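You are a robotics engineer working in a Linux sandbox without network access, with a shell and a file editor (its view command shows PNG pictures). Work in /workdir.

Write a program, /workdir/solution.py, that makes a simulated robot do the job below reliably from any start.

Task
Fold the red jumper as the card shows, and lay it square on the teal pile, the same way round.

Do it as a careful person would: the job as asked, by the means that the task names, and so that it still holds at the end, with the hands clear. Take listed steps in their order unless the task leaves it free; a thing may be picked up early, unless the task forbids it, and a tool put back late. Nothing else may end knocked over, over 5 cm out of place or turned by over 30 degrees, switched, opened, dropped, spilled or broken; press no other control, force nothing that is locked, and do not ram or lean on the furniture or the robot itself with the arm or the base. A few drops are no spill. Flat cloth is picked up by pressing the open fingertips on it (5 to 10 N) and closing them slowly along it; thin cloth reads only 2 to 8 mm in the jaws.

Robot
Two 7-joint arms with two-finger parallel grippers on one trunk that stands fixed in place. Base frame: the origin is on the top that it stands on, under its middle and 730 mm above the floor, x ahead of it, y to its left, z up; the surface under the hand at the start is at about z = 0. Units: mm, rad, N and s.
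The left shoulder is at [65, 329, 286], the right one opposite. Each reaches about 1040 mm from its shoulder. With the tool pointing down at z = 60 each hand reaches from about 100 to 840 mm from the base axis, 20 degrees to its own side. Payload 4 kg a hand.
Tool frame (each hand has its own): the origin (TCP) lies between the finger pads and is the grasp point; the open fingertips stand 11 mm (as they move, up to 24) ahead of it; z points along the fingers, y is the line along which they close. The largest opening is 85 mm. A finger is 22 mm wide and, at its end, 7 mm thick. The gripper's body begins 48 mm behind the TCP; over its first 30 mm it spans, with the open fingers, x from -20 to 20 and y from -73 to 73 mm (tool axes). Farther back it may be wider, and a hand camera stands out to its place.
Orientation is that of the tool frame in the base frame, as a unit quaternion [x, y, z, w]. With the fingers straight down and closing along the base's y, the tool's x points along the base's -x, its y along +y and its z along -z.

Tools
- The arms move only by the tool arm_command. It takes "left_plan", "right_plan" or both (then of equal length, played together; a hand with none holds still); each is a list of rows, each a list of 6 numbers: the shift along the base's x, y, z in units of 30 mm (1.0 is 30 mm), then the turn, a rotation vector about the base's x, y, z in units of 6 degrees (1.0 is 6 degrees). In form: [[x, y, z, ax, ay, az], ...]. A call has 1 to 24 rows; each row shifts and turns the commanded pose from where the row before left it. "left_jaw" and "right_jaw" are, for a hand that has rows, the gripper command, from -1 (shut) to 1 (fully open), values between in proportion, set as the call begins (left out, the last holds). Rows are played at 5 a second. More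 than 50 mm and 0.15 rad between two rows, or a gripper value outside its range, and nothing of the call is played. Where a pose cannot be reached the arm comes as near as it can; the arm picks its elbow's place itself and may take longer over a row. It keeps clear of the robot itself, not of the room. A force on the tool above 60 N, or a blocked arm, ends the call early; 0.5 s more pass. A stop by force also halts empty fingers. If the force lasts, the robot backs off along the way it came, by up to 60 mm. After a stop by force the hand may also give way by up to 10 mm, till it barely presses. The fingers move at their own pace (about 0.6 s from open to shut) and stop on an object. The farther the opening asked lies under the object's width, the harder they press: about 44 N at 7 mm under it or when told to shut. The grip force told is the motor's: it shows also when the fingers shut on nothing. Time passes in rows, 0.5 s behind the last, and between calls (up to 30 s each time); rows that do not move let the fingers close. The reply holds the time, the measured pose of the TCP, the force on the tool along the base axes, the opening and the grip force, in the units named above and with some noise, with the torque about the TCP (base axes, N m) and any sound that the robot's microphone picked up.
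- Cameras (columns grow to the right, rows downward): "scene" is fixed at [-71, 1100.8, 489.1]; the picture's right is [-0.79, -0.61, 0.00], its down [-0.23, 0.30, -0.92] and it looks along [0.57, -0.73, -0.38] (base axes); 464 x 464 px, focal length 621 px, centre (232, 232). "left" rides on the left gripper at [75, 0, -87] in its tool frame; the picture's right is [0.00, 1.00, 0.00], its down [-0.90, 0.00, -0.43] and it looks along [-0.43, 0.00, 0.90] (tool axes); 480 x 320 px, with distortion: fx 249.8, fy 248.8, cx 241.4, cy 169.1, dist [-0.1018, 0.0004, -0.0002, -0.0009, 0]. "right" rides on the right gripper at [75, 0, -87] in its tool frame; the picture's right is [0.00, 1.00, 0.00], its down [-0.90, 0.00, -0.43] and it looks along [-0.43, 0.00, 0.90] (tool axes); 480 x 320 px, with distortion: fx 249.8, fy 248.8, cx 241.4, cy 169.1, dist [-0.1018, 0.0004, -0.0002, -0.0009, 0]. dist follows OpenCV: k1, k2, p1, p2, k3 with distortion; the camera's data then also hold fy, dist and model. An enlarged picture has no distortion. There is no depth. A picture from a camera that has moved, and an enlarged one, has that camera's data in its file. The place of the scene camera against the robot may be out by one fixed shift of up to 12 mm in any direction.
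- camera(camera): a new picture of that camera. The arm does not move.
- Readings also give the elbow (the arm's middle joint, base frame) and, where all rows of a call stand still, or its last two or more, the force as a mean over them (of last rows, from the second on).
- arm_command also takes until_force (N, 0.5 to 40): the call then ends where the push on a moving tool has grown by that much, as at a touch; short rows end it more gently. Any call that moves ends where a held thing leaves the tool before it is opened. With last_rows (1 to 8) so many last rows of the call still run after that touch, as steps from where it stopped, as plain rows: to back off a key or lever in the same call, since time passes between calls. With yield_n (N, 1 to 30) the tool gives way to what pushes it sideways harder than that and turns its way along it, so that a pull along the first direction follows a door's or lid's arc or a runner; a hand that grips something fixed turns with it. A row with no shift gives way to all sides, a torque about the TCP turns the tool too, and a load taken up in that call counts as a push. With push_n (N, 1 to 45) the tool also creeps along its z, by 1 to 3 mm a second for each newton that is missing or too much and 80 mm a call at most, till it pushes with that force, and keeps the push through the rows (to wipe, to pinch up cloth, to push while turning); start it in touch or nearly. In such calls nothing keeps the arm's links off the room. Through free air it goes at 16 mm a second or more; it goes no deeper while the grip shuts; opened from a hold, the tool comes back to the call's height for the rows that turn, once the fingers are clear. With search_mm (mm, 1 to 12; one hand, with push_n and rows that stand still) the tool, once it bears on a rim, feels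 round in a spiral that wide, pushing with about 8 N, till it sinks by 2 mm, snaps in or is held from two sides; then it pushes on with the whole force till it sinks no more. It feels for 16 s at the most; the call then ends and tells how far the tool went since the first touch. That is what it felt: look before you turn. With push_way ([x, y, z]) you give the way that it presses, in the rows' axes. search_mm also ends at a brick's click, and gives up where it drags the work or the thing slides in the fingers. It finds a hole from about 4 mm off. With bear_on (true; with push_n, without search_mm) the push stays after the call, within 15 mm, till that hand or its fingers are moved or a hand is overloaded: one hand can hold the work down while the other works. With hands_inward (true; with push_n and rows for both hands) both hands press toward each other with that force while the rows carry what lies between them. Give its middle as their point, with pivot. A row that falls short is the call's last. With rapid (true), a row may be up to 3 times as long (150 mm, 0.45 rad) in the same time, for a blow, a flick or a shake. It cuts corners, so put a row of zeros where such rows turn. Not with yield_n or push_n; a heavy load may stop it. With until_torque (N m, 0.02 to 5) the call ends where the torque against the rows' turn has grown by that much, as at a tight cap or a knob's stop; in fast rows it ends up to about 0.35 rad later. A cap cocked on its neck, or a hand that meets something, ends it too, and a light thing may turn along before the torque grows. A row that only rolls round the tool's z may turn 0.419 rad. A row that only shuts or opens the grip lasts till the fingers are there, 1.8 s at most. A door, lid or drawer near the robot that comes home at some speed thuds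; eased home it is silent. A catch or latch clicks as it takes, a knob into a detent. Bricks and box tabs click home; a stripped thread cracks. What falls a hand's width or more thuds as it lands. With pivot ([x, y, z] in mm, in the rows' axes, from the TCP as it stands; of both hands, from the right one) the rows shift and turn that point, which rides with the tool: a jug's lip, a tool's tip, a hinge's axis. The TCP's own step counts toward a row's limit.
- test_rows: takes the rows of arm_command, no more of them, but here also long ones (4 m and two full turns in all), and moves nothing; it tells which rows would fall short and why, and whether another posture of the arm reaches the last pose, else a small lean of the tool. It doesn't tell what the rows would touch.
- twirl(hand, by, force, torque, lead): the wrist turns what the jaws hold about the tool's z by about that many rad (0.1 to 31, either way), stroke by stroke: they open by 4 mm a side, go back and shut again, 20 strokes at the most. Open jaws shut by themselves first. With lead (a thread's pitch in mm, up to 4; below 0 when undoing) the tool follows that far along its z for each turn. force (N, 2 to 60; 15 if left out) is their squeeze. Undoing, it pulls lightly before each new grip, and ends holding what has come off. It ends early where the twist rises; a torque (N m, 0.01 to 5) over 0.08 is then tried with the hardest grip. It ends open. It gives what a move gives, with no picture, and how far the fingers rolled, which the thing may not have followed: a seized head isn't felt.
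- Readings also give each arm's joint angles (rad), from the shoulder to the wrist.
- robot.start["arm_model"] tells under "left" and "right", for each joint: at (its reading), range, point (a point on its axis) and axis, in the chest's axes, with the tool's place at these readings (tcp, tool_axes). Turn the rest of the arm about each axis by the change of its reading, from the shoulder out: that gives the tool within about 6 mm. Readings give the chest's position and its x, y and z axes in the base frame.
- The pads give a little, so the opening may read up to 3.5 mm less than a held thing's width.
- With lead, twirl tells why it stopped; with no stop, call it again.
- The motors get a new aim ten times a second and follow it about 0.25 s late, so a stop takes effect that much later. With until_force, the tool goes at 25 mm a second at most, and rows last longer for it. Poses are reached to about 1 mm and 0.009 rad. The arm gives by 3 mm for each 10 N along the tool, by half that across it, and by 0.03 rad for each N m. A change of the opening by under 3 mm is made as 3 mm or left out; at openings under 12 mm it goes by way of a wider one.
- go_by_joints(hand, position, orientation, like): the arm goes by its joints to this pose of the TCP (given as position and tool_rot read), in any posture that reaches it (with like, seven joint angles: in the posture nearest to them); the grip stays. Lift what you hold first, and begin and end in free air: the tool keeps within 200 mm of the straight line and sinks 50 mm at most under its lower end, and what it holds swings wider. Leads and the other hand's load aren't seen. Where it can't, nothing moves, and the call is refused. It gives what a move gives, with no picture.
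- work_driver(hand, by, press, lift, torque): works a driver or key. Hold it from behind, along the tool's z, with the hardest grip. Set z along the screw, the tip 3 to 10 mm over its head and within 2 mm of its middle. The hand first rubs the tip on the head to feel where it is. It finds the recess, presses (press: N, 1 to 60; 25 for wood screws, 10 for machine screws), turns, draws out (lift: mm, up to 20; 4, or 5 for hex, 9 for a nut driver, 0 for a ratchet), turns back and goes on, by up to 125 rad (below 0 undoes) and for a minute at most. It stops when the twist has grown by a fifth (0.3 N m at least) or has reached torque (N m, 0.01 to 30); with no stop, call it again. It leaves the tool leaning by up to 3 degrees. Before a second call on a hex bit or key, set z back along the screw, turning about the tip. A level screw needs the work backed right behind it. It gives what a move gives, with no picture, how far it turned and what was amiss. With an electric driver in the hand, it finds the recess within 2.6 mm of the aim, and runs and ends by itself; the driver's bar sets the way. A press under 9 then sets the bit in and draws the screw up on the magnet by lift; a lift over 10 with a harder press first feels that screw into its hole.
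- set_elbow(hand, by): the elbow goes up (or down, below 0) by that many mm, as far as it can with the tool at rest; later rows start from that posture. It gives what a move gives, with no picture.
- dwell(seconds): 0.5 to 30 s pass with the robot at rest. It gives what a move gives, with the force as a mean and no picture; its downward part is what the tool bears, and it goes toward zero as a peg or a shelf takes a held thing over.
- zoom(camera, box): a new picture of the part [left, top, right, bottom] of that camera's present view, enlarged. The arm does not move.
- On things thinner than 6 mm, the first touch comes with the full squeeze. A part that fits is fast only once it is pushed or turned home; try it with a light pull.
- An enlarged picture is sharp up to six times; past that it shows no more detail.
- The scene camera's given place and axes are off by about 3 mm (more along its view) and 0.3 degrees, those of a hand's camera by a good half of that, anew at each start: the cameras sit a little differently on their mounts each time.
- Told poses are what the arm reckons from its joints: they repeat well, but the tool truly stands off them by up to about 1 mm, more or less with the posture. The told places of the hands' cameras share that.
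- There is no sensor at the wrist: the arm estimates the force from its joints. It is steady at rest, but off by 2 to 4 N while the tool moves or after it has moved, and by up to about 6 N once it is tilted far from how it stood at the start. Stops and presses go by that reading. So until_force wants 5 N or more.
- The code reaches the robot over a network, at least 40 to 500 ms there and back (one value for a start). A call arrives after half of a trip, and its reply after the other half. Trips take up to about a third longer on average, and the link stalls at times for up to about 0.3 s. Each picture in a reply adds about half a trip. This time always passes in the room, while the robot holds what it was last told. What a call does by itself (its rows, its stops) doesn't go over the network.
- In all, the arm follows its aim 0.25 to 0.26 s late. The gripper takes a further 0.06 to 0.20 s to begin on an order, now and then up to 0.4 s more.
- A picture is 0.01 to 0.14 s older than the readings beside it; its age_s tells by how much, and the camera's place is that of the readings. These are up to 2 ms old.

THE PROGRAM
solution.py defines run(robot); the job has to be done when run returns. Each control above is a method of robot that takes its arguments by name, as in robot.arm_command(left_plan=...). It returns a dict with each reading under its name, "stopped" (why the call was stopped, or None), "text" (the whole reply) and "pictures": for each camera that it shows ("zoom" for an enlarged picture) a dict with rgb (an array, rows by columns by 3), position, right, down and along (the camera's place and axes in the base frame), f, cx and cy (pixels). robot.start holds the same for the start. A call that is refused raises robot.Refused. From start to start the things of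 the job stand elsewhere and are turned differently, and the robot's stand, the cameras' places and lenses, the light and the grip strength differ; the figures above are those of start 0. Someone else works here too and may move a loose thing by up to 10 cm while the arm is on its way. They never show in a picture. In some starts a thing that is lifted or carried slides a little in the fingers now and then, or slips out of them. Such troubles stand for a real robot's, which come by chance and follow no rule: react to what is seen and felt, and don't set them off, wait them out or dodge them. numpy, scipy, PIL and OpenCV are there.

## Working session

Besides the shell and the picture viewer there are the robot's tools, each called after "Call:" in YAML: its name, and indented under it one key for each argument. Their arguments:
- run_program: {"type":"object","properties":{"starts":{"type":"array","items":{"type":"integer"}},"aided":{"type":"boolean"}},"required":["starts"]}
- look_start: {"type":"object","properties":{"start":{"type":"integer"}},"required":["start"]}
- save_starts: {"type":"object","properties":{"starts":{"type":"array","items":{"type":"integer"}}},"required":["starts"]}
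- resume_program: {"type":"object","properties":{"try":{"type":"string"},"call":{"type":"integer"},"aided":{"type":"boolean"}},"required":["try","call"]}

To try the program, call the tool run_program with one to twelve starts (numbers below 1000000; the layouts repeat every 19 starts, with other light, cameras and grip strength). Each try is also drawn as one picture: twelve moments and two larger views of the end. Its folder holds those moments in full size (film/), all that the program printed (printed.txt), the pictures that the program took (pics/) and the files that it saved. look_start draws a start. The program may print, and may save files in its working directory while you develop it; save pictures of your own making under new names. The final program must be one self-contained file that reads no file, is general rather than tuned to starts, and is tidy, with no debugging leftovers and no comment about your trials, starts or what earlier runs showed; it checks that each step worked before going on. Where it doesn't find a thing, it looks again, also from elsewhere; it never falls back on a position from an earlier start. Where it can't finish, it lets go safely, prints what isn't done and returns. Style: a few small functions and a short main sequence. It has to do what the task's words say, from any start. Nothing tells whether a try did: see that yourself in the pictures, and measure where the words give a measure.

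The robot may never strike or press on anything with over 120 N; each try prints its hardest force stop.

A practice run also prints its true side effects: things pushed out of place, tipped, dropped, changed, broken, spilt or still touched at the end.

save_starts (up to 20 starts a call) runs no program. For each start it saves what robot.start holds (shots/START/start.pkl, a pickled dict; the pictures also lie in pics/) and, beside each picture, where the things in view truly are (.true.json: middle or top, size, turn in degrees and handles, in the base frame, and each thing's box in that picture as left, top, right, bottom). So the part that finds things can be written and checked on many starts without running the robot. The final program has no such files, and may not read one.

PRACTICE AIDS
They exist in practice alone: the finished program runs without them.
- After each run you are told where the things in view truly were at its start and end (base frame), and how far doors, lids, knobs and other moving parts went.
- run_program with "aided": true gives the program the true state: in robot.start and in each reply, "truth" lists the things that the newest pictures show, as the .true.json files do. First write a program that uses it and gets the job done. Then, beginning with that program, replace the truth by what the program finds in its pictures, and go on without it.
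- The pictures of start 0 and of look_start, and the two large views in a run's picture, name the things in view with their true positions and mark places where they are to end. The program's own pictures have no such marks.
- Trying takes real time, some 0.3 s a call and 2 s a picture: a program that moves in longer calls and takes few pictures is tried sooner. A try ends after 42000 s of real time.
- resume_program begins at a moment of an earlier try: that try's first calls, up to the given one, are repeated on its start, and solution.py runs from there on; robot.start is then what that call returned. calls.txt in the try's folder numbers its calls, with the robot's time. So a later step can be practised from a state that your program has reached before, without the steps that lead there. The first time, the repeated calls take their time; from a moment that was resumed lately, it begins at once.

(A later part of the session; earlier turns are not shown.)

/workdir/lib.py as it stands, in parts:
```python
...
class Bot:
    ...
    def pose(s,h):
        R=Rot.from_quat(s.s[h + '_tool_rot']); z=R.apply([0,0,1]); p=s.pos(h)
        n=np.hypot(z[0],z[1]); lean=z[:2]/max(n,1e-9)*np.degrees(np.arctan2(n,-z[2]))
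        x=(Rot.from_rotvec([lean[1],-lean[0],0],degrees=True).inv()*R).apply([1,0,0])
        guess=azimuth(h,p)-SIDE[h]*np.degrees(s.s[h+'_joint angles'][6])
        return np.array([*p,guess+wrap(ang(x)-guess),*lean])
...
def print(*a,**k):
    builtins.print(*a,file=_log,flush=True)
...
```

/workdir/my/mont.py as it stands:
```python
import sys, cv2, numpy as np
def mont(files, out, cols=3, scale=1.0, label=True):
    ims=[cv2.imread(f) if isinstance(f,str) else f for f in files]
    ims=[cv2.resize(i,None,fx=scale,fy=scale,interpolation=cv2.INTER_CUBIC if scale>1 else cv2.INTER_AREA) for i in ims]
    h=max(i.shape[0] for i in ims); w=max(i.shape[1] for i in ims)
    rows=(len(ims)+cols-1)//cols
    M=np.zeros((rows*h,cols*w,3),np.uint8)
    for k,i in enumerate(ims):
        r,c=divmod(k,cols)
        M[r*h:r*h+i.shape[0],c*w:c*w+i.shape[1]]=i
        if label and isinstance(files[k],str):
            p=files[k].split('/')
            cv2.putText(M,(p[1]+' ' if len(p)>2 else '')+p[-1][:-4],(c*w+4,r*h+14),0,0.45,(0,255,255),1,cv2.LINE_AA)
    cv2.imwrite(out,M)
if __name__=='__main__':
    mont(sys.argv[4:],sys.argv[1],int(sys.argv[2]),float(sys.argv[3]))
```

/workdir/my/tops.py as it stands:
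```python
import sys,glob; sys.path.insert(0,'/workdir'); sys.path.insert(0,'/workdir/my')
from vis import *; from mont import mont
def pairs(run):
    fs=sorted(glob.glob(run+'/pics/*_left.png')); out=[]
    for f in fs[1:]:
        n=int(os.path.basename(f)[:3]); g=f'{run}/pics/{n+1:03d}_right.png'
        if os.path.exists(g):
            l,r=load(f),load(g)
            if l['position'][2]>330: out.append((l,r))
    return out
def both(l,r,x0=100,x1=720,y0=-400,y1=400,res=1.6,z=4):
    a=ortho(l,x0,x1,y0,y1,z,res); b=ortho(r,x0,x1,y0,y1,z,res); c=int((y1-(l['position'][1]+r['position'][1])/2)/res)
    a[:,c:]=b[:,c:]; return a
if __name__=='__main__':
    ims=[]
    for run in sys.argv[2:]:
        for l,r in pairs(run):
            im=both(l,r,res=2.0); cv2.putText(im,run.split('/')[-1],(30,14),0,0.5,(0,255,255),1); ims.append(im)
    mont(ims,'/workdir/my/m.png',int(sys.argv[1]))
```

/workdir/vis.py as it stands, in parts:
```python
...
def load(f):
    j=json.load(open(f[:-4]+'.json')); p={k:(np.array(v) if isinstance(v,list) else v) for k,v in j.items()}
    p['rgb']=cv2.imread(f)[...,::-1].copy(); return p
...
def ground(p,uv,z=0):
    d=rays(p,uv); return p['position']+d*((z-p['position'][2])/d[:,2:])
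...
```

```bash
cd /workdir && cat runs/009_start17/calls.txt | cut -c1-200; ls runs/008_start17 runs/008_start17/film; cat runs/008_start17/log.txt | cut -c1-220 | head -30; diff <(cat runs/008_start17/solution.py 2>/dev/null) solution.py | head -80
```

```text
1 9.8 s go_by_joints
2 18.1 s go_by_joints
3 22.0 s arm_command
4 24.1 s arm_command
5 29.8 s arm_command
6 32.0 s arm_command
7 34.7 s arm_command
8 37.0 s arm_command
9 41.3 s arm_command
10 41.5 s camera
11 41.8 s camera
12 42.0 s camera
13 51.2 s arm_command
14 55.3 s arm_command
15 56.6 s arm_command
16 57.5 s arm_command
17 58.8 s arm_command
18 61.9 s arm_command
19 62.1 s camera
20 62.4 s camera
21 62.7 s camera
runs/008_start17:
calls.txt
film
film.png
log.txt
pics
printed.txt
solution.py

runs/008_start17/film:
00_0s.png
01_18s.png
02_30s.png
03_36s.png
04_41s.png
05_48s.png
06_58s.png
07_64s.png
08_73s.png
09_79s.png
10_85s.png
11_86s.png
    truth centre=[502, 233, 24] own_corners=[[504, 330, 5], [601, 158, 3], [532, 193, 9], [449, 221, 3]] neck=[565, 265, 1] top_z=88 0.2
[above] t=22.6 real=17 l:[504, 318, 109, 89, 0, 0] F[0.3, 0.8, -0.2] w30.0 r:[590, 163, 110, -38, 0, 0] F[1.1, -0.8, -0.6] w30.0
[down] t=24.6 real=30 l:[506, 319, 27, 89, 0, 0] F[-0.4, -0.1, 8.1] w30.0 r:[593, 168, 27, -37, 0, 0] F[0.4, 1.3, 16.6] w30.4
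[shut] t=30.3 real=203 l:[505, 318, 28, 89, 0, 0] F[-1.8, 0.6, 8.9] w4.0 r:[593, 167, 29, -37, 0, 0] F[-0.6, -0.6, 5.1] w3.6
[up] t=36.0 real=333 l:[369, 334, 376, 90, 0, 0] F[-0.3, -1.7, -0.5] w4.0 r:[370, -335, 376, -90, 0, 0] F[-0.8, -0.3, -0.5] w3.6
    truth centre=[369, -9, 258] own_corners=[[369, 350, 345], [371, -349, 355], [373, -167, 202], [377, 144, 203]] neck=[373, -13, 160] top_z=365 0.18
[laid] t=40.8 real=428 l:[549, 290, 40, 90, 0, 0] F[-0.9, 0.9, 0.4] w4.0 r:[549, -290, 40, -90, 0, 0] F[-0.7, -0.3, -2.6] w3.6
    truth centre=[427, -9, 8] own_corners=[[546, 303, 16], [550, -305, 20], [372, -169, 5], [360, 142, 1]] neck=[352, -19, 2] top_z=45 0.6
[open] t=42.4 real=458 l:[549, 290, 40, 90, 0, 0] F[-0.8, 0.8, 0.4] w40.0 r:[550, -290, 40, -90, 0, 0] F[-0.6, -0.5, -2.5] w40.4
[look1] t=46.1 real=479 l:[300, 151, 430, 90, 0, 8] F[-0.8, -0.2, 0.0] w40.0 r:[301, -150, 430, -90, 0, -8] F[-0.3, 1.6, 0.2] w40.4
     left [0.867, 0.031, 0.129, 1.445, 0.103, 1.761, -2.3] [73.0, 322.9, 706.0]
     right [2.094, 0.288, 1.798, 1.47, -0.15, 1.773, -1.887] [9.1, -214.9, 687.9]
    truth centre=[426, -9, 7] own_corners=[[549, 306, 12], [556, -301, 8], [370, -168, 1], [360, 142, 1]] neck=[352, -19, 2] top_z=47 0.61
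hem {'left': array([264., 116.]), 'right': array([ 272., -130.])}
[above] t=50.4 real=483 l:[272, 101, 110, 90, 0, 0] F[-1.1, 0.8, -0.4] w40.4 r:[280, -114, 110, -90, 0, 0] F[-1.6, 0.3, -1.9] w40.0
[down] t=52.0 real=491 l:[273, 98, 24, 90, 0, 0] F[-1.4, 0.3, 5.0] w40.8 r:[280, -114, 25, -90, 0, 0] F[-0.1, 1.4, 6.1] w40.4
[shut] t=53.3 real=512 l:[274, 98, 26, 90, 0, 0] F[0.4, 0.3, 8.6] w3.2 r:[281, -114, 26, -90, 0, 1] F[1.3, 0.9, 10.0] w2.4
[flipped] t=57.5 real=584 l:[658, 108, 29, 90, 0, 0] F[0.6, 0.9, -0.4] w3.2 r:[659, -108, 29, -90, 0, 0] F[0.4, -0.2, 1.2] w2.4
    truth centre=[504, -8, 6] own_corners=[[548, 308, 11], [557, -297, 8], [373, -163, 1], [373, 141, 2]] neck=[350, -15, 2] top_z=45 0.84
[open] t=59.1 real=608 l:[658, 108, 30, 90, 0, 0] F[0.7, 1.1, -0.6] w40.0 r:[659, -107, 28, -90, 0, 0] F[0.0, -0.8, 0.0] w40.4
   stopped: stopped in row 8 (left hand): the arm was blocked; the commanded pose is now the measured one
[look2] t=61.4 real=623 l:[496, 128, 258, 90, 0, 3] F[-1.1, -0.1, -0.9] w40.0 r:[497, -128, 259, -90, 0, -4] F[-0.4, -0.6, -1.9] w40.4
     left [0.541, 0.463, 0.12, 1.417, -0.003, 1.288, -2.004] [223.8, 238.2, 662.0]
     right [1.112, 0.667, 1.168, 1.429, -0.546, 1.438, -1.524] [185.9, -97.0, 612.8]
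    truth centre=[504, -8, 6] own_corners=[[548, 308, 11], [557, -297, 8], [372, -163, 1], [373, 141, 1]] neck=[350, -15, 2] top_z=45 0.88
[above] t=66.1 real=628 l:[379, 131, 110, 90, 0, 0] F[-1.2, -0.3, 0.0] w40.0 r:[377, -153, 111, -90, 0, 0] F[0.5, -0.8, -0.2] w40.0
[down] t=67.4 real=633 l:[378, 130, 25, 90, 0, 0] F[-0.4, -0.3, 3.7] w40.0 r:[378, -152, 24, -90, 0, 0] F[-1.6, -1.0, 9.2] w40.4
[shut] t=68.7 real=655 l:[380, 130, 26, 90, 0, 0] F[1.0, 0.2, 8.3] w2.8 r:[379, -152, 26, -90, 0, 0] F[-0.9, -0.1, 9.5] w2.4
[hang] t=72.8 real=715 l:[397, 136, 427, 90, 0, 0] F[-1.0, -0.9, -1.2] w2.4 r:[398, -136, 426, -90, -1, 0] F[-0.1, -0.1, -1.3] w2.4
    truth centre=[402, 3, 262] own_corners=[[424, 157, 125], [420, -156, 125], [398, -144, 408], [397, 147, 404]] neck=[365, 4, 352] top_z=419 0.17
3,5c3,8
< def look(b,tag):
<     b.move(left=[b.pose('left')+P(0,0,90),P(300,150,430,90,0,8)],right=[b.pose('right')+P(0,0,90),P(300,-150,430,-90,0,-8)],step=49); b.log(tag); b.logq()
<     b.hold(HANDS,1,jaw=85)
---
> def look(b,tag,x=320):
>     W={}
>     for h in HANDS:
>         p=b.pose(h); k=SIDE[h]; up=p.copy(); up[2]=max(p[2],120)
>         W[h]=[up,P(min(p[0],400),130*k if abs(p[1])<130 else p[1],max(p[2],190),90*k),P(x,140*k,410,90*k,0,6*k)]
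>     b.move(**W,step=49,jaw=40); b.log(tag)
7,10c10,30
< def pinch(b,G,W=40,dz=1):
<     b.move(**{h:G[h]+P(0,0,110) for h in G},jaw=W,step=49); b.log('above')
<     b.move(**{h:G[h]+P(0,0,tip(W)+dz) for h in G},step=30); b.log('down')
<     b.hold(list(G),1,jaw=0); b.log('shut')
---
> def pinch(b,G,W=40,shift=None,pics=False):
>     b.move(**{h:[P(G[h][0],G[h][1],min(b.pos(h)[2],190),*G[h][3:]),G[h]+P(0,0,50)] for h in G},jaw=W,step=49)
>     b.move(**G,step=25); b.log('down'); b.truth()
>     if shift is None: b.hold(list(G),1,jaw=0)
>     else: b.move(**{h:[G[h]+P(*shift,1),G[h]+P(*shift,2),G[h]+P(*shift,3)] for h in G},jaw=0,step=12)
>     b.log('shut'); b.truth()
>     if pics: b.pic('scene')
> def release(b,hands,W=30):
>     b.hold(hands,1,jaw=W); b.log('open')
> def hem_frame(pts,F):
>     for _ in range(2):
>         q=F.loc(pts); a,c=edge(q,0,1,-100,-40),edge(q,0,1,40,100); u=(a+c)/2
>         l,r=edge(q,1,1,u-20,u-6),edge(q,1,-1,u-20,u-6)
>         F=Frame(F.w(u-355,(l+r)/2),F.a+np.degrees(np.arctan2(a-c,140)))
>     return F
> def arc(src,dst,z1,rise,heading,lean0,lean1,n=6):
>     out=[]
>     for f in np.linspace(0,1,n+1)[1:]:
>         c=(1-np.cos(np.pi*f))/2
>         out.append(tips(src+(dst-src)*c,z1*c+rise*np.sin(np.pi*f),heading,np.array(lean0)*(1-c)+np.array(lean1)*c))
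>     return out
12c32,33
<     b=Bot(robot); t=b.truth(); V=(START-17)//19
---
>     b=Bot(robot); t=b.truth(); V=((START-17)//19)%12
>     method='ABD'[V%3]; sync=(V//3)%2; big=V//6; print('variant',method,'sync',sync,'big',big)
18c39
<         G[h]=P(*(q[:2]-12*d),0,ang(d))
---
>         G[h]=tips(q[:2]-12*d,1,ang(d),W=30)
20d40
<     m=0
22,26c42,44
<         b.move(left=[P(x,m+s,z,hd) for x,s,z in way],right=[P(x,m-s,z,-hd) for x,s,z in way],**kw)
<     b.move(left=[G['left']+P(0,0,100),P(400,330,220,90),P(370,335,380,90)],right=[G['right']+P(0,0,100),P(400,-100,220,-60),P(370,-335,380,-90)],step=49); b.log('up'); b.pic('scene'); b.truth()
<     S=[290,220][V%2]
<     both((300,335,300),(330,335,200),(450,320,90),(550,S,40)); b.log('laid'); b.pic('scene'); b.truth()
<     b.hold(HANDS,1,jaw=40); b.log('open')
---
>         b.move(left=[P(x,s,z,hd) for x,s,z in way],right=[P(x,-s,z,-hd) for x,s,z in way],**kw)
>     b.move(left=[G['left']+P(0,0,100),P(400,330,220,90),P(330,335,330,90),P(300,335,200,90),P(400,320,90,90),P(500,270,40,90)],right=[G['right']+P(0,0,100),P(400,-100,220,-60),P(330,-335,330,-90),P(300,-335,200,-90),P(400,-320,90,-90),P(500,-270,40,-90)],step=49); b.log('laid')
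>     release(b,HANDS,40)
28,29c46
<     pts=red_points(pics); mid=np.median(pts[:,1])
<     pts=pts[abs(pts[:,1]-mid)<180]
---
>     pts=red_points(pics); mid=np.median(pts[:,1]); pts=pts[abs(pts[:,1]-mid)<180]
31,35c48,49
<     K=V//2  # pinch style
<     inset,hd,W=[((8,16),90,40),((24,16),90,30),((14,18),0,30),((13,13),135,30)][K]
<     G={h:P(hem[h][0]+inset[0],hem[h][1]-SIDE[h]*inset[1],0,hd*SIDE[h]) for h in HANDS}
<     if K==3: G={h:P(*G[h][:3],-45*SIDE[h]) for h in G}
<     pinch(b,G,W); b.pic('left'); b.pic('right')
---
>     G={h:tips(hem[h]+[8,-16*SIDE[h]],1,90*SIDE[h],W=36) for h in HANDS}
>     pinch(b,G,36)
37,38c51,52
<     both((x0+60,s,120),(x0+200,s,195),(x0+330,s,140),(min(x0+460,660),s,32),hd=G['left'][3]); b.log('flipped'); b.pic('scene'); b.truth()
<     b.hold(HANDS,1,jaw=40); b.log('open')
---
>     both((x0+60,s,120),(x0+200,s,195),(x0+330,s,140),(x0+420,s,32),step=49); b.log('flipped')
>     release(b,HANDS,36)
40,46c54,59
```

View /workdir/runs/009_start17/film.png

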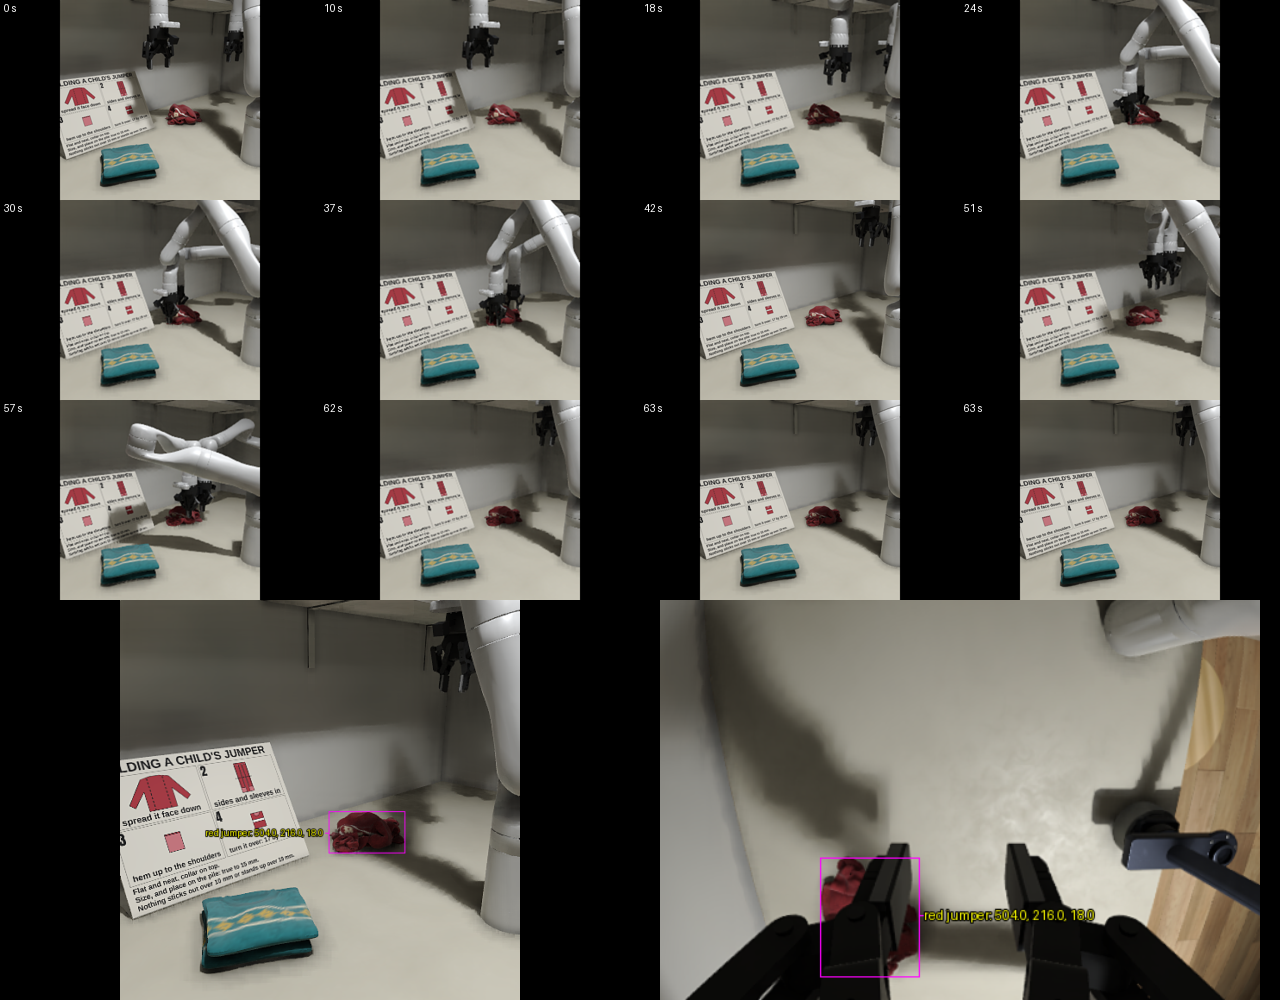

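```bash
cd /workdir && mkdir -p old && cp solution.py old/exp9.py && cat > solution.py <<'E'
def run(robot):
    s=robot.start
    print({k:v for k,v in s.items() if k not in ('pictures','truth','arm_model','text')})
    print(s['text'])
E
```

```text
(no output)
```

Call:
resume_program:
  try: "009_start226"
  call: 6

```text
start 226: the program ran to its end; ended at 28 s after 0 calls; force stops 0; side effects: jumper is still touched; picture: runs/010_start226/film.png
truly, at the start (base frame, mm): red jumper middle [502.0, 233.0, 24.0], its own corners (two of the hem, then the upper outer ends) [[504.0, 331.0, 5.0], [601.0, 158.0, 3.0], [532.0, 194.0, 9.0], [449.0, 221.0, 3.0]], the middle of its top edge [564.0, 265.0, 1.0], 20% lying open; folding card middle [609.0, 620.0, 133.0], turned -90.0 degrees; folded teal jumper middle [328.0, 685.0, 38.0], turned -115.0 degrees; folded teal jumper middle [332.0, 688.0, 13.0], turned -118.0 degrees
truly, at the end (base frame, mm): red jumper middle [505.0, 234.0, 37.0], its own corners (two of the hem, then the upper outer ends) [[506.0, 334.0, 91.0], [603.0, 157.0, 81.0], [531.0, 192.0, 8.0], [449.0, 221.0, 3.0]], the middle of its top edge [567.0, 264.0, 2.0], 19% lying open; folding card middle [609.0, 620.0, 133.0], turned -90.0 degrees; folded teal jumper middle [328.0, 685.0, 38.0], turned -115.0 degrees; folded teal jumper middle [332.0, 688.0, 13.0], turned -118.0 degrees
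{'stopped': None, 'time_s': 28.2, 'left_position': [503.1, 319.2, 119.7], 'left_tool_rot': [0.714, 0.7, -0.001, 0.002], 'left_wrist_force': [0.6, 1.6, -0.1], 'left_ft_torque': [-0.08, -0.11, 0.17], 'left_width': 3.2, 'left_grasp_force': 42.6, 'left_joint angles': [-0.119, 0.552, -0.199, 1.792, 0.14, 0.81, -1.698], 'left_elbow': [277.2, 361.0, 645.0], 'right_position': [589.1, 163.6, 106.8], 'right_tool_rot': [0.947, -0.32, 0.0, 0.0], 'right_wrist_force': [-0.1, -0.6, 0.2], 'right_ft_torque': [0.17, 0.16, 0.04], 'right_width': 4.0, 'right_grasp_force': 43.3, 'right_joint angles': [0.75, 1.381, 0.11, 0.023, -0.11, 1.738, -1.4], 'right_elbow': [366.1, -52.1, 365.1], 'right hand out of reach, approached as far as the arm can': 'row 2 (row 2: joint 4 at its end (1 is at the shoulder); short by 12.0 mm and 0.0 rad)', "left joints allow a turn about the tool's z of": [5.585, -2.443], "right joints allow a turn about the tool's z of": [1.571, -4.363], 'chest position': [-0.1, 0.0, 285.8], 'chest axes': [[1.0, 0.0, 0.0], [0.0, 1.0, 0.0], [0.0, 0.0, 1.0]]}
time_s: 28.2
left_position: [503.1, 319.2, 119.7]
left_tool_rot: [0.714, 0.7, -0.001, 0.002]
left_wrist_force: [0.6, 1.6, -0.1]
left_ft_torque: [-0.08, -0.11, 0.17]
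left_width: 3.2
left_grasp_force: 42.6
left_joint angles: [-0.119, 0.552, -0.199, 1.792, 0.14, 0.81, -1.698]
left_elbow: [277.2, 361.0, 645.0]
right_position: [589.1, 163.6, 106.8]
right_tool_rot: [0.947, -0.32, 0.0, 0.0]
right_wrist_force: [-0.1, -0.6, 0.2]
right_ft_torque: [0.17, 0.16, 0.04]
right_width: 4.0
right_grasp_force: 43.3
right_joint angles: [0.75, 1.381, 0.11, 0.023, -0.11, 1.738, -1.4]
right_elbow: [366.1, -52.1, 365.1]
right hand out of reach, approached as far as the arm can: row 2 (row 2: joint 4 at its end (1 is at the shoulder); short by 12.0 mm and 0.0 rad)
left joints allow a turn about the tool's z of: [5.585, -2.443]
right joints allow a turn about the tool's z of: [1.571, -4.363]
chest position: [-0.1, 0.0, 285.8]
chest axes: [[1.0, 0.0, 0.0], [0.0, 1.0, 0.0], [0.0, 0.0, 1.0]]
```

Call:
resume_program:
  try: "009_start74"
  call: 14

```text
start 74: the program ran to its end; ended at 46 s after 0 calls; force stops 0; side effects: none; picture: runs/011_start74/film.png
truly, at the start (base frame, mm): red jumper middle [502.0, 233.0, 24.0], its own corners (two of the hem, then the upper outer ends) [[504.0, 331.0, 5.0], [601.0, 158.0, 3.0], [532.0, 194.0, 9.0], [449.0, 221.0, 3.0]], the middle of its top edge [564.0, 265.0, 1.0], 20% lying open; folding card middle [609.0, 620.0, 133.0], turned -90.0 degrees; folded teal jumper middle [328.0, 685.0, 38.0], turned -115.0 degrees; folded teal jumper middle [332.0, 688.0, 13.0], turned -118.0 degrees
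truly, at the end (base frame, mm): red jumper middle [389.0, -9.0, 9.0], its own corners (two of the hem, then the upper outer ends) [[499.0, 283.0, 11.0], [506.0, -283.0, 5.0], [345.0, -161.0, 1.0], [324.0, 131.0, 1.0]], the middle of its top edge [305.0, -23.0, 6.0], 50% lying open
{'stopped': None, 'time_s': 45.7, 'left_position': [331.9, 147.9, 89.5], 'left_tool_rot': [0.71, 0.704, 0.001, -0.004], 'left_wrist_force': [0.7, -1.0, 0.0], 'left_ft_torque': [0.17, 0.36, 0.04], 'left_width': 35.9, 'left_grasp_force': 0.0, 'left_joint angles': [0.679, 0.415, 0.113, 2.197, -0.08, 0.538, -2.068], 'left_elbow': [195.9, 226.9, 670.1], 'right_position': [295.4, -103.9, 115.5], 'right_tool_rot': [0.709, -0.705, -0.005, 0.001], 'right_wrist_force': [-1.3, -0.2, -0.2], 'right_ft_torque': [0.25, -0.31, 0.02], 'right_width': 35.9, 'right_grasp_force': 0.1, 'right_joint angles': [3.06, -0.581, 2.053, 2.196, 0.731, 0.798, -3.056], 'right_elbow': [286.8, -334.0, 641.0], 'right hand out of reach, approached as far as the arm can': 'row 1 (row 1: joint 1, 7 at its end (1 is at the shoulder); short by 20.0 mm and 0.0 rad)', "left joints allow a turn about the tool's z of": [6.283, -2.094], "right joints allow a turn about the tool's z of": [0.0, -6.283], 'chest position': [0.2, -0.0, 285.8], 'chest axes': [[1.0, 0.0, 0.0], [0.0, 1.0, 0.0], [0.0, 0.0, 1.0]]}
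time_s: 45.7
left_position: [331.9, 147.9, 89.5]
left_tool_rot: [0.71, 0.704, 0.001, -0.004]
left_wrist_force: [0.7, -1.0, 0.0]
left_ft_torque: [0.17, 0.36, 0.04]
left_width: 35.9
left_grasp_force: 0.0
left_joint angles: [0.679, 0.415, 0.113, 2.197, -0.08, 0.538, -2.068]
left_elbow: [195.9, 226.9, 670.1]
right_position: [295.4, -103.9, 115.5]
right_tool_rot: [0.709, -0.705, -0.005, 0.001]
right_wrist_force: [-1.3, -0.2, -0.2]
right_ft_torque: [0.25, -0.31, 0.02]
right_width: 35.9
right_grasp_force: 0.1
right_joint angles: [3.06, -0.581, 2.053, 2.196, 0.731, 0.798, -3.056]
right_elbow: [286.8, -334.0, 641.0]
right hand out of reach, approached as far as the arm can: row 1 (row 1: joint 1, 7 at its end (1 is at the shoulder); short by 20.0 mm and 0.0 rad)
left joints allow a turn about the tool's z of: [6.283, -2.094]
right joints allow a turn about the tool's z of: [0.0, -6.283]
chest position: [0.2, -0.0, 285.8]
chest axes: [[1.0, 0.0, 0.0], [0.0, 1.0, 0.0], [0.0, 0.0, 1.0]]
```

```bash
ls /workdir/runs
```

```text
002_start1
003_start0
004_start0
005_start0
006_start0
006_start11
006_start16
006_start5
007_start111
007_start16
007_start35
007_start54
007_start73
007_start92
008_start112
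008_start131
008_start150
008_start17
008_start36
008_start55
008_start74
008_start93
009_start112
009_start131
009_start150
009_start169
009_start17
009_start188
009_start207
009_start226
009_start36
009_start55
009_start74
009_start93
010_start226
011_start74
```

```bash
cd /workdir
python3 - <<'E'
import pickle,numpy as np
s=pickle.load(open('shots/17/start.pkl','rb'))
for h in ('left','right'):
    m=s['arm_model'][h]
    print(h,[k for k in m] if isinstance(m,dict) else type(m))
    for k,v in m.items(): 
        if k=='joints':
            for j in v: print('  ',j)
        else: print(' ',k,v)
for i in range(19):
    s=pickle.load(open(f'shots/{i}/start.pkl','rb'))
    print(i,s['left_position'],s['left_joint angles'],s['right_position'],s['right_joint angles'], np.round(s['pictures']['scene']['position']))
E
```

```text
left ['at', 'range', 'point', 'axis', 'slides', 'tcp', 'tool_axes']
  at [0.34592, 0.23353, 0.89692, 1.63625, -0.18692, 1.36014, -2.56371]
  range [[-3.05433, 3.05433], [-2.19911, 2.19911], [-3.05433, 3.05433], [0.03491, 2.53073], [-3.05433, 3.05433], [-2.04204, 2.04204], [-3.05433, 3.05433]]
  point [[60.0, 330.0, -128.3], [61.8, 335.1, 0.0], [109.8, 324.5, 204.7], [158.8, 302.7, 408.2], [332.9, 408.4, 363.8], [419.9, 464.8, 341.7], [420.3, 464.6, 174.3]]
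  axis [[0.0, 0.0, -1.0], [0.339, 0.9408, 0.0], [0.2177, -0.0785, 0.9729], [-0.5036, 0.8448, 0.1808], [0.82, 0.5333, -0.2078], [-0.5454, 0.8382, -0.001], [0.0017, -0.0001, -1.0]]
  slides [False, False, False, False, False, False, False]
  tcp [420.5, 464.6, 32.2]
  tool_axes [[-1.0, 0.001, -0.0017], [0.001, 1.0, -0.0001], [0.0017, -0.0001, -1.0]]
right ['at', 'range', 'point', 'axis', 'slides', 'tcp', 'tool_axes']
  at [0.6723, 0.3091, -0.11729, 1.46747, 0.03613, 1.36712, 2.35166]
  range [[-3.05433, 3.05433], [-2.19911, 2.19911], [-3.05433, 3.05433], [0.03491, 2.53073], [-3.05433, 3.05433], [-2.04204, 2.04204], [-3.05433, 3.05433]]
  point [[60.0, -330.0, -128.3], [63.3, -334.2, 0.0], [117.4, -299.3, 200.4], [163.0, -255.0, 401.1], [301.9, -105.2, 359.2], [374.7, -31.3, 337.7], [374.6, -31.2, 170.3]]
  axis [[0.0, 0.0, 1.0], [-0.6228, 0.7824, 0.0], [-0.238, -0.1895, -0.9526], [-0.7058, 0.7076, 0.0356], [-0.6883, -0.6967, 0.2022], [-0.7114, 0.7028, 0.0002], [0.0001, -0.0001, 1.0]]
  slides [False, False, False, False, False, False, False]
  tcp [374.5, -31.2, 28.2]
  tool_axes [[-1.0, -0.0015, 0.0001], [-0.0015, 1.0, 0.0001], [-0.0001, 0.0001, -1.0]]
0 [343.0, 305.9, 365.2] [1.84, -0.534, 1.093, 1.761, 0.471, 1.639, 2.365] [374.1, -40.0, 304.0] [0.656, 0.3, -0.117, 1.513, 0.035, 1.332, 2.365] [ -71. 1101.  489.]
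1 [432.4, 643.4, 255.6] [-0.599, 0.461, 0.161, 1.428, -0.075, 1.258, -2.377] [375.1, 37.0, 291.8] [0.908, 0.431, 0.075, 1.354, -0.031, 1.356, 2.309] [-253. 1470.  447.]
2 [356.0, 122.1, 362.5] [0.325, 0.131, -0.332, 1.546, 0.044, 1.47, 2.485] [395.8, -233.7, 365.6] [-0.759, 0.34, -1.412, 1.553, 0.337, 1.532, 2.487] [ 50. 840. 544.]
3 [425.6, 174.3, 353.0] [-0.073, 0.258, -0.627, 1.464, 0.15, 1.468, 2.588] [429.2, -165.5, 339.2] [-0.15, 0.311, -0.782, 1.478, 0.218, 1.442, 2.506] [-31. 907. 447.]
4 [231.3, 296.6, 354.1] [0.93, -0.408, 0.422, 1.981, 0.161, 1.538, 2.597] [460.0, 6.3, 235.4] [1.295, 0.782, 1.196, 1.354, -0.719, 1.471, 2.998] [-258. 1171.  476.]
5 [361.6, 103.9, 365.4] [0.346, 0.171, -0.361, 1.494, 0.061, 1.487, 2.435] [393.4, -239.4, 363.8] [2.236, -0.508, 1.386, 1.623, 0.499, 1.613, 2.286] [ -44. 1182.  610.]
6 [455.9, 60.1, 365.4] [0.401, 0.426, -0.33, 1.152, 0.134, 1.583, 2.438] [365.9, -279.6, 337.4] [1.998, -0.522, 1.25, 1.785, 0.494, 1.539, 2.328] [191. 920. 430.]
7 [325.0, 190.0, 235.3] [-0.03, 0.098, -0.553, 2.023, 0.061, 1.035, 2.588] [368.3, -76.3, 235.1] [-1.637, -0.627, -1.756, 1.731, 2.506, -1.332, 0.012] [-312. 1699.  702.]
8 [357.9, 116.0, 365.1] [0.302, 0.147, -0.375, 1.522, 0.054, 1.482, 2.463] [411.4, -205.4, 329.1] [-0.557, 0.38, -1.257, 1.592, 0.365, 1.435, 2.412] [ 21. 947. 469.]
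9 [366.0, 508.7, 364.4] [-0.112, 0.096, 0.475, 1.581, -0.044, 1.475, -2.553] [376.3, 7.9, 364.9] [0.857, 0.358, 0.066, 1.23, -0.023, 1.553, 2.347] [-355. 1361.  656.]
10 [256.2, 275.5, 335.1] [1.166, -0.36, 0.585, 1.997, 0.197, 1.452, 2.506] [369.0, 72.7, 235.2] [0.949, 0.525, 0.059, 1.388, -0.031, 1.23, 2.253] [ -87. -314.  443.]
11 [359.4, 111.6, 365.6] [0.284, 0.159, -0.41, 1.511, 0.063, 1.484, 2.445] [411.1, -206.3, 277.6] [-0.456, 0.351, -1.058, 1.724, 0.319, 1.253, 2.466] [-192. -414.  527.]
12 [359.7, 110.9, 365.3] [0.304, 0.161, -0.391, 1.51, 0.061, 1.485, 2.447] [397.7, -232.1, 365.7] [-0.745, 0.34, -1.398, 1.548, 0.335, 1.532, 2.485] [111. 924. 467.]
13 [452.9, 512.2, 262.2] [-0.093, 0.353, 0.478, 1.607, -0.169, 1.223, -2.538] [374.3, 33.7, 351.8] [0.848, 0.408, -0.01, 1.197, 0.003, 1.538, 2.283] [-377. 1403.  401.]
14 [382.8, 496.3, 365.5] [-0.073, 0.12, 0.469, 1.552, -0.054, 1.485, -2.597] [376.2, 10.0, 311.9] [0.829, 0.375, 0.016, 1.375, -0.005, 1.389, 2.33] [-142. 1497.  602.]
15 [428.9, 167.2, 335.3] [-0.082, 0.288, -0.668, 1.494, 0.178, 1.422, 2.546] [419.7, -188.3, 332.0] [-0.278, 0.281, -0.855, 1.552, 0.213, 1.407, 2.548] [186. 997. 551.]
16 [425.7, 173.1, 319.5] [0.042, 0.253, -0.468, 1.555, 0.115, 1.363, 2.62] [431.8, -159.0, 358.3] [-0.119, 0.314, -0.77, 1.41, 0.216, 1.503, 2.501] [-219. -417.  339.]
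17 [420.5, 464.7, 318.0] [0.346, 0.234, 0.897, 1.637, -0.187, 1.36, -2.564] [374.6, -31.3, 314.0] [0.672, 0.309, -0.117, 1.468, 0.037, 1.367, 2.351] [-197. 1029.  423.]
18 [388.4, 246.1, 341.2] [0.045, 0.079, -0.218, 1.669, 0.017, 1.398, 2.873] [349.5, -138.4, 351.6] [0.162, 0.108, -0.469, 1.613, 0.051, 1.431, 2.503] [  30. 1037.  367.]
```

```bash
cd /workdir && python3 my/tops.py 3 runs/008_start17 runs/008_start36 runs/008_start55 && python3 - <<'E'
import cv2; print(cv2.imread('/workdir/my/m.png').shape)
E
grep -h "left \[\|right \[" runs/008_start17/log.txt runs/008_start36/log.txt runs/009_start36/log.txt; sed -n 38,60p runs/008_start17/solution.py
```

```text
(930, 1200, 3)
     left [0.867, 0.031, 0.129, 1.445, 0.103, 1.761, -2.3] [73.0, 322.9, 706.0]
     right [2.094, 0.288, 1.798, 1.47, -0.15, 1.773, -1.887] [9.1, -214.9, 687.9]
     left [0.541, 0.463, 0.12, 1.417, -0.003, 1.288, -2.004] [223.8, 238.2, 662.0]
     right [1.112, 0.667, 1.168, 1.429, -0.546, 1.438, -1.524] [185.9, -97.0, 612.8]
     left [0.716, 0.033, -0.028, 1.442, 0.103, 1.758, -2.297] [74.0, 325.1, 706.2]
     right [2.168, 0.115, 1.621, 1.468, 0.002, 1.754, -2.108] [39.2, -277.8, 703.0]
     left [0.895, 0.03, 0.161, 1.442, 0.099, 1.759, -2.292] [73.1, 323.1, 706.1]
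     right [1.335, 0.026, 0.62, 1.454, 0.094, 1.761, -2.278] [69.9, -318.0, 706.1]
     left [0.559, 0.457, 0.124, 1.422, 0.005, 1.326, -2.018] [221.0, 236.1, 662.9]
     right [0.88, 0.483, 0.63, 1.443, -0.225, 1.342, -1.813] [192.2, -181.2, 657.0]
     left [0.663, 0.035, -0.079, 1.436, 0.098, 1.761, -2.297] [73.9, 326.1, 705.8]
     right [1.073, 0.023, 0.344, 1.452, 0.096, 1.754, -2.286] [70.9, -322.0, 705.9]
     left [0.52, 0.578, -0.248, 2.423, -0.239, 0.183, -0.541] [261.0, 221.1, 639.0]
     right [0.948, 1.114, 0.129, 0.909, -0.045, 1.204, 2.325] [285.0, -26.8, 471.0]
     left [0.845, 0.984, 0.105, 1.206, -0.021, 1.028, 2.314] [297.1, 71.1, 518.1]
     right [1.002, 0.607, 0.565, 2.464, -1.143, 0.518, 0.646] [196.0, -128.9, 629.1]
     left [0.796, 0.974, 0.714, 1.524, -0.96, 1.105, -1.349] [310.1, 85.1, 519.1]
     right [0.901, 1.103, 0.997, 1.485, -1.143, 1.316, -1.162] [301.1, -38.8, 470.9]
    b.hold(HANDS,1,jaw=40); b.log('open')
    pics,t=look(b,'look2')
    sh={'left':np.array(t['own_corners'][3]),'right':np.array(t['own_corners'][2])}
    G={h:P(sh[h][0]+inset[0]-3,sh[h][1]-SIDE[h]*10,0,G[h][3]) for h in HANDS}
    pinch(b,G,W); b.pic('left'); b.pic('right')
    s=135
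    both((340,s,180),(400,s,430),hd=G['left'][3]); b.log('hang'); b.pic('scene'); b.truth()
    b.move(**{h:[P(x,s*SIDE[h],z,G[h][3],l) for x,z,l in [(630,420,55),(630,370,55),(450,210,25),(215,34,0)]] for h in HANDS}); b.log('laid'); b.pic('scene'); b.truth()
    b.hold(HANDS,1,jaw=40); b.log('open')
    pics,t=look(b,'look3')
```

View /workdir/my/m.png

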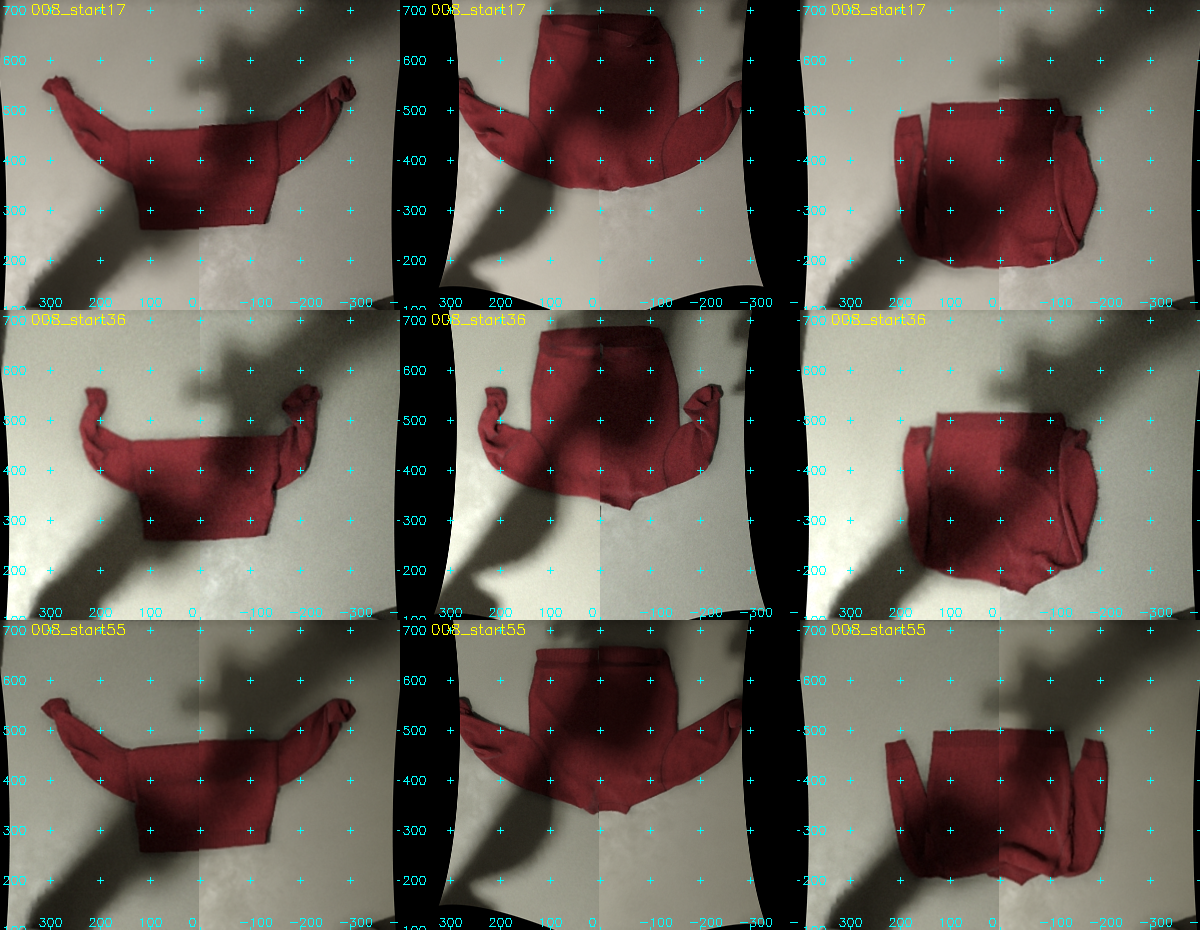

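```bash
cd /workdir && ls shots/4/pics shots/7/pics && python3 my/mont.py my/m.png 3 1.0 shots/4/pics/*scene.png shots/7/pics/*scene.png shots/10/pics/*scene.png shots/8/pics/*scene.png shots/11/pics/*scene.png shots/16/pics/*scene.png
```

```text
shots/4/pics:
000_left.json
000_left.png
000_left.true.json
000_right.json
000_right.png
000_right.true.json
000_scene.json
000_scene.png
000_scene.true.json

shots/7/pics:
000_left.json
000_left.png
000_left.true.json
000_right.json
000_right.png
000_right.true.json
000_scene.json
000_scene.png
000_scene.true.json
```

View /workdir/my/m.png

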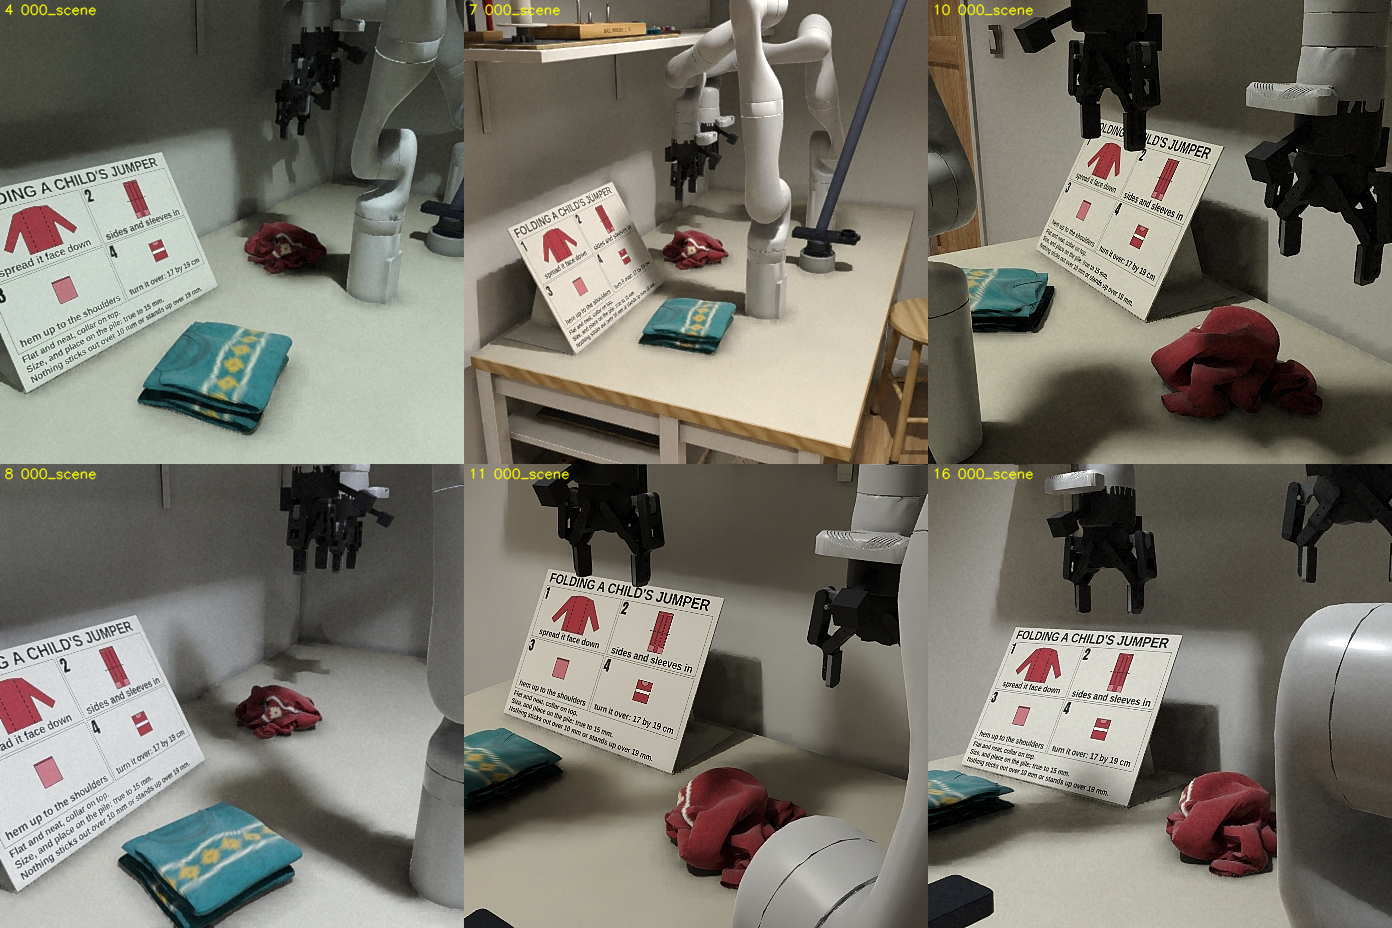

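```bash
cd /workdir && python3 - <<'E'
from vis import *
import json
for k,uv in {4:[(217,288),(23,392),(215,365)],7:[(200,281),(110,354)],10:[(219,320),(132,268)],8:[(204,299),(17,426)],11:[(208,308),(41,257)]}.items():
    p=load(f'shots/{k}/pics/000_scene.png'); print(k,ground(p,uv).round())
for k in range(19):
    out={}
    for c in ('scene','left','right'):
        for t in json.load(open(f'shots/{k}/pics/000_{c}.true.json')) if isinstance(json.load(open(f'shots/{k}/pics/000_{c}.true.json')),list) else json.load(open(f'shots/{k}/pics/000_{c}.true.json')).get('things',[]):
            if t['name']=='red jumper': out['red']=np.array(t['own_corners'])[:2,:2].astype(int).tolist()
    print(k,out)
E
python3 - <<'E'
import cv2
im=cv2.imread('/workdir/shots/7/pics/000_scene.png'); cv2.imwrite('/workdir/my/m.png',cv2.resize(im[:200,:400],None,fx=3,fy=3,interpolation=cv2.INTER_CUBIC))
E
```

```text
4 [[315. 507.   0.]
 [331. 929.   0.]
 [152. 704.   0.]]
7 [[378. 241.   0.]
 [392. 673.   0.]]
10 [[429. 475.   0.]
 [418. 772.   0.]]
8 [[518. 220.   0.]
 [533. 628.   0.]]
11 [[528. 167.   0.]
 [491. 552.   0.]]
0 {'red': [[390, 217], [460, 32]]}
1 {'red': [[519, 377], [569, 186]]}
2 {'red': [[404, 64], [466, -124]]}
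3 {'red': [[514, 119], [641, -33]]}
4 {'red': [[265, 393], [409, 258]]}
5 {'red': [[455, -12], [494, -206]]}
6 {'red': [[520, -2], [540, -199]]}
7 {'red': [[355, 171], [455, -1]]}
8 {'red': [[475, 70], [593, -89]]}
9 {'red': [[469, 369], [550, 189]]}
10 {'red': [[463, 343], [471, 146]]}
11 {'red': [[421, 82], [534, -80]]}
12 {'red': [[406, 8], [483, -174]]}
13 {'red': [[479, 409], [582, 241]]}
14 {'red': [[473, 283], [511, 89]]}
15 {'red': [[553, 43], [610, -147]]}
16 {'red': [[505, 120], [588, -60]]}
17 {'red': [[504, 330], [601, 158]]}
18 {'red': [[436, 162], [484, -30]]}
```

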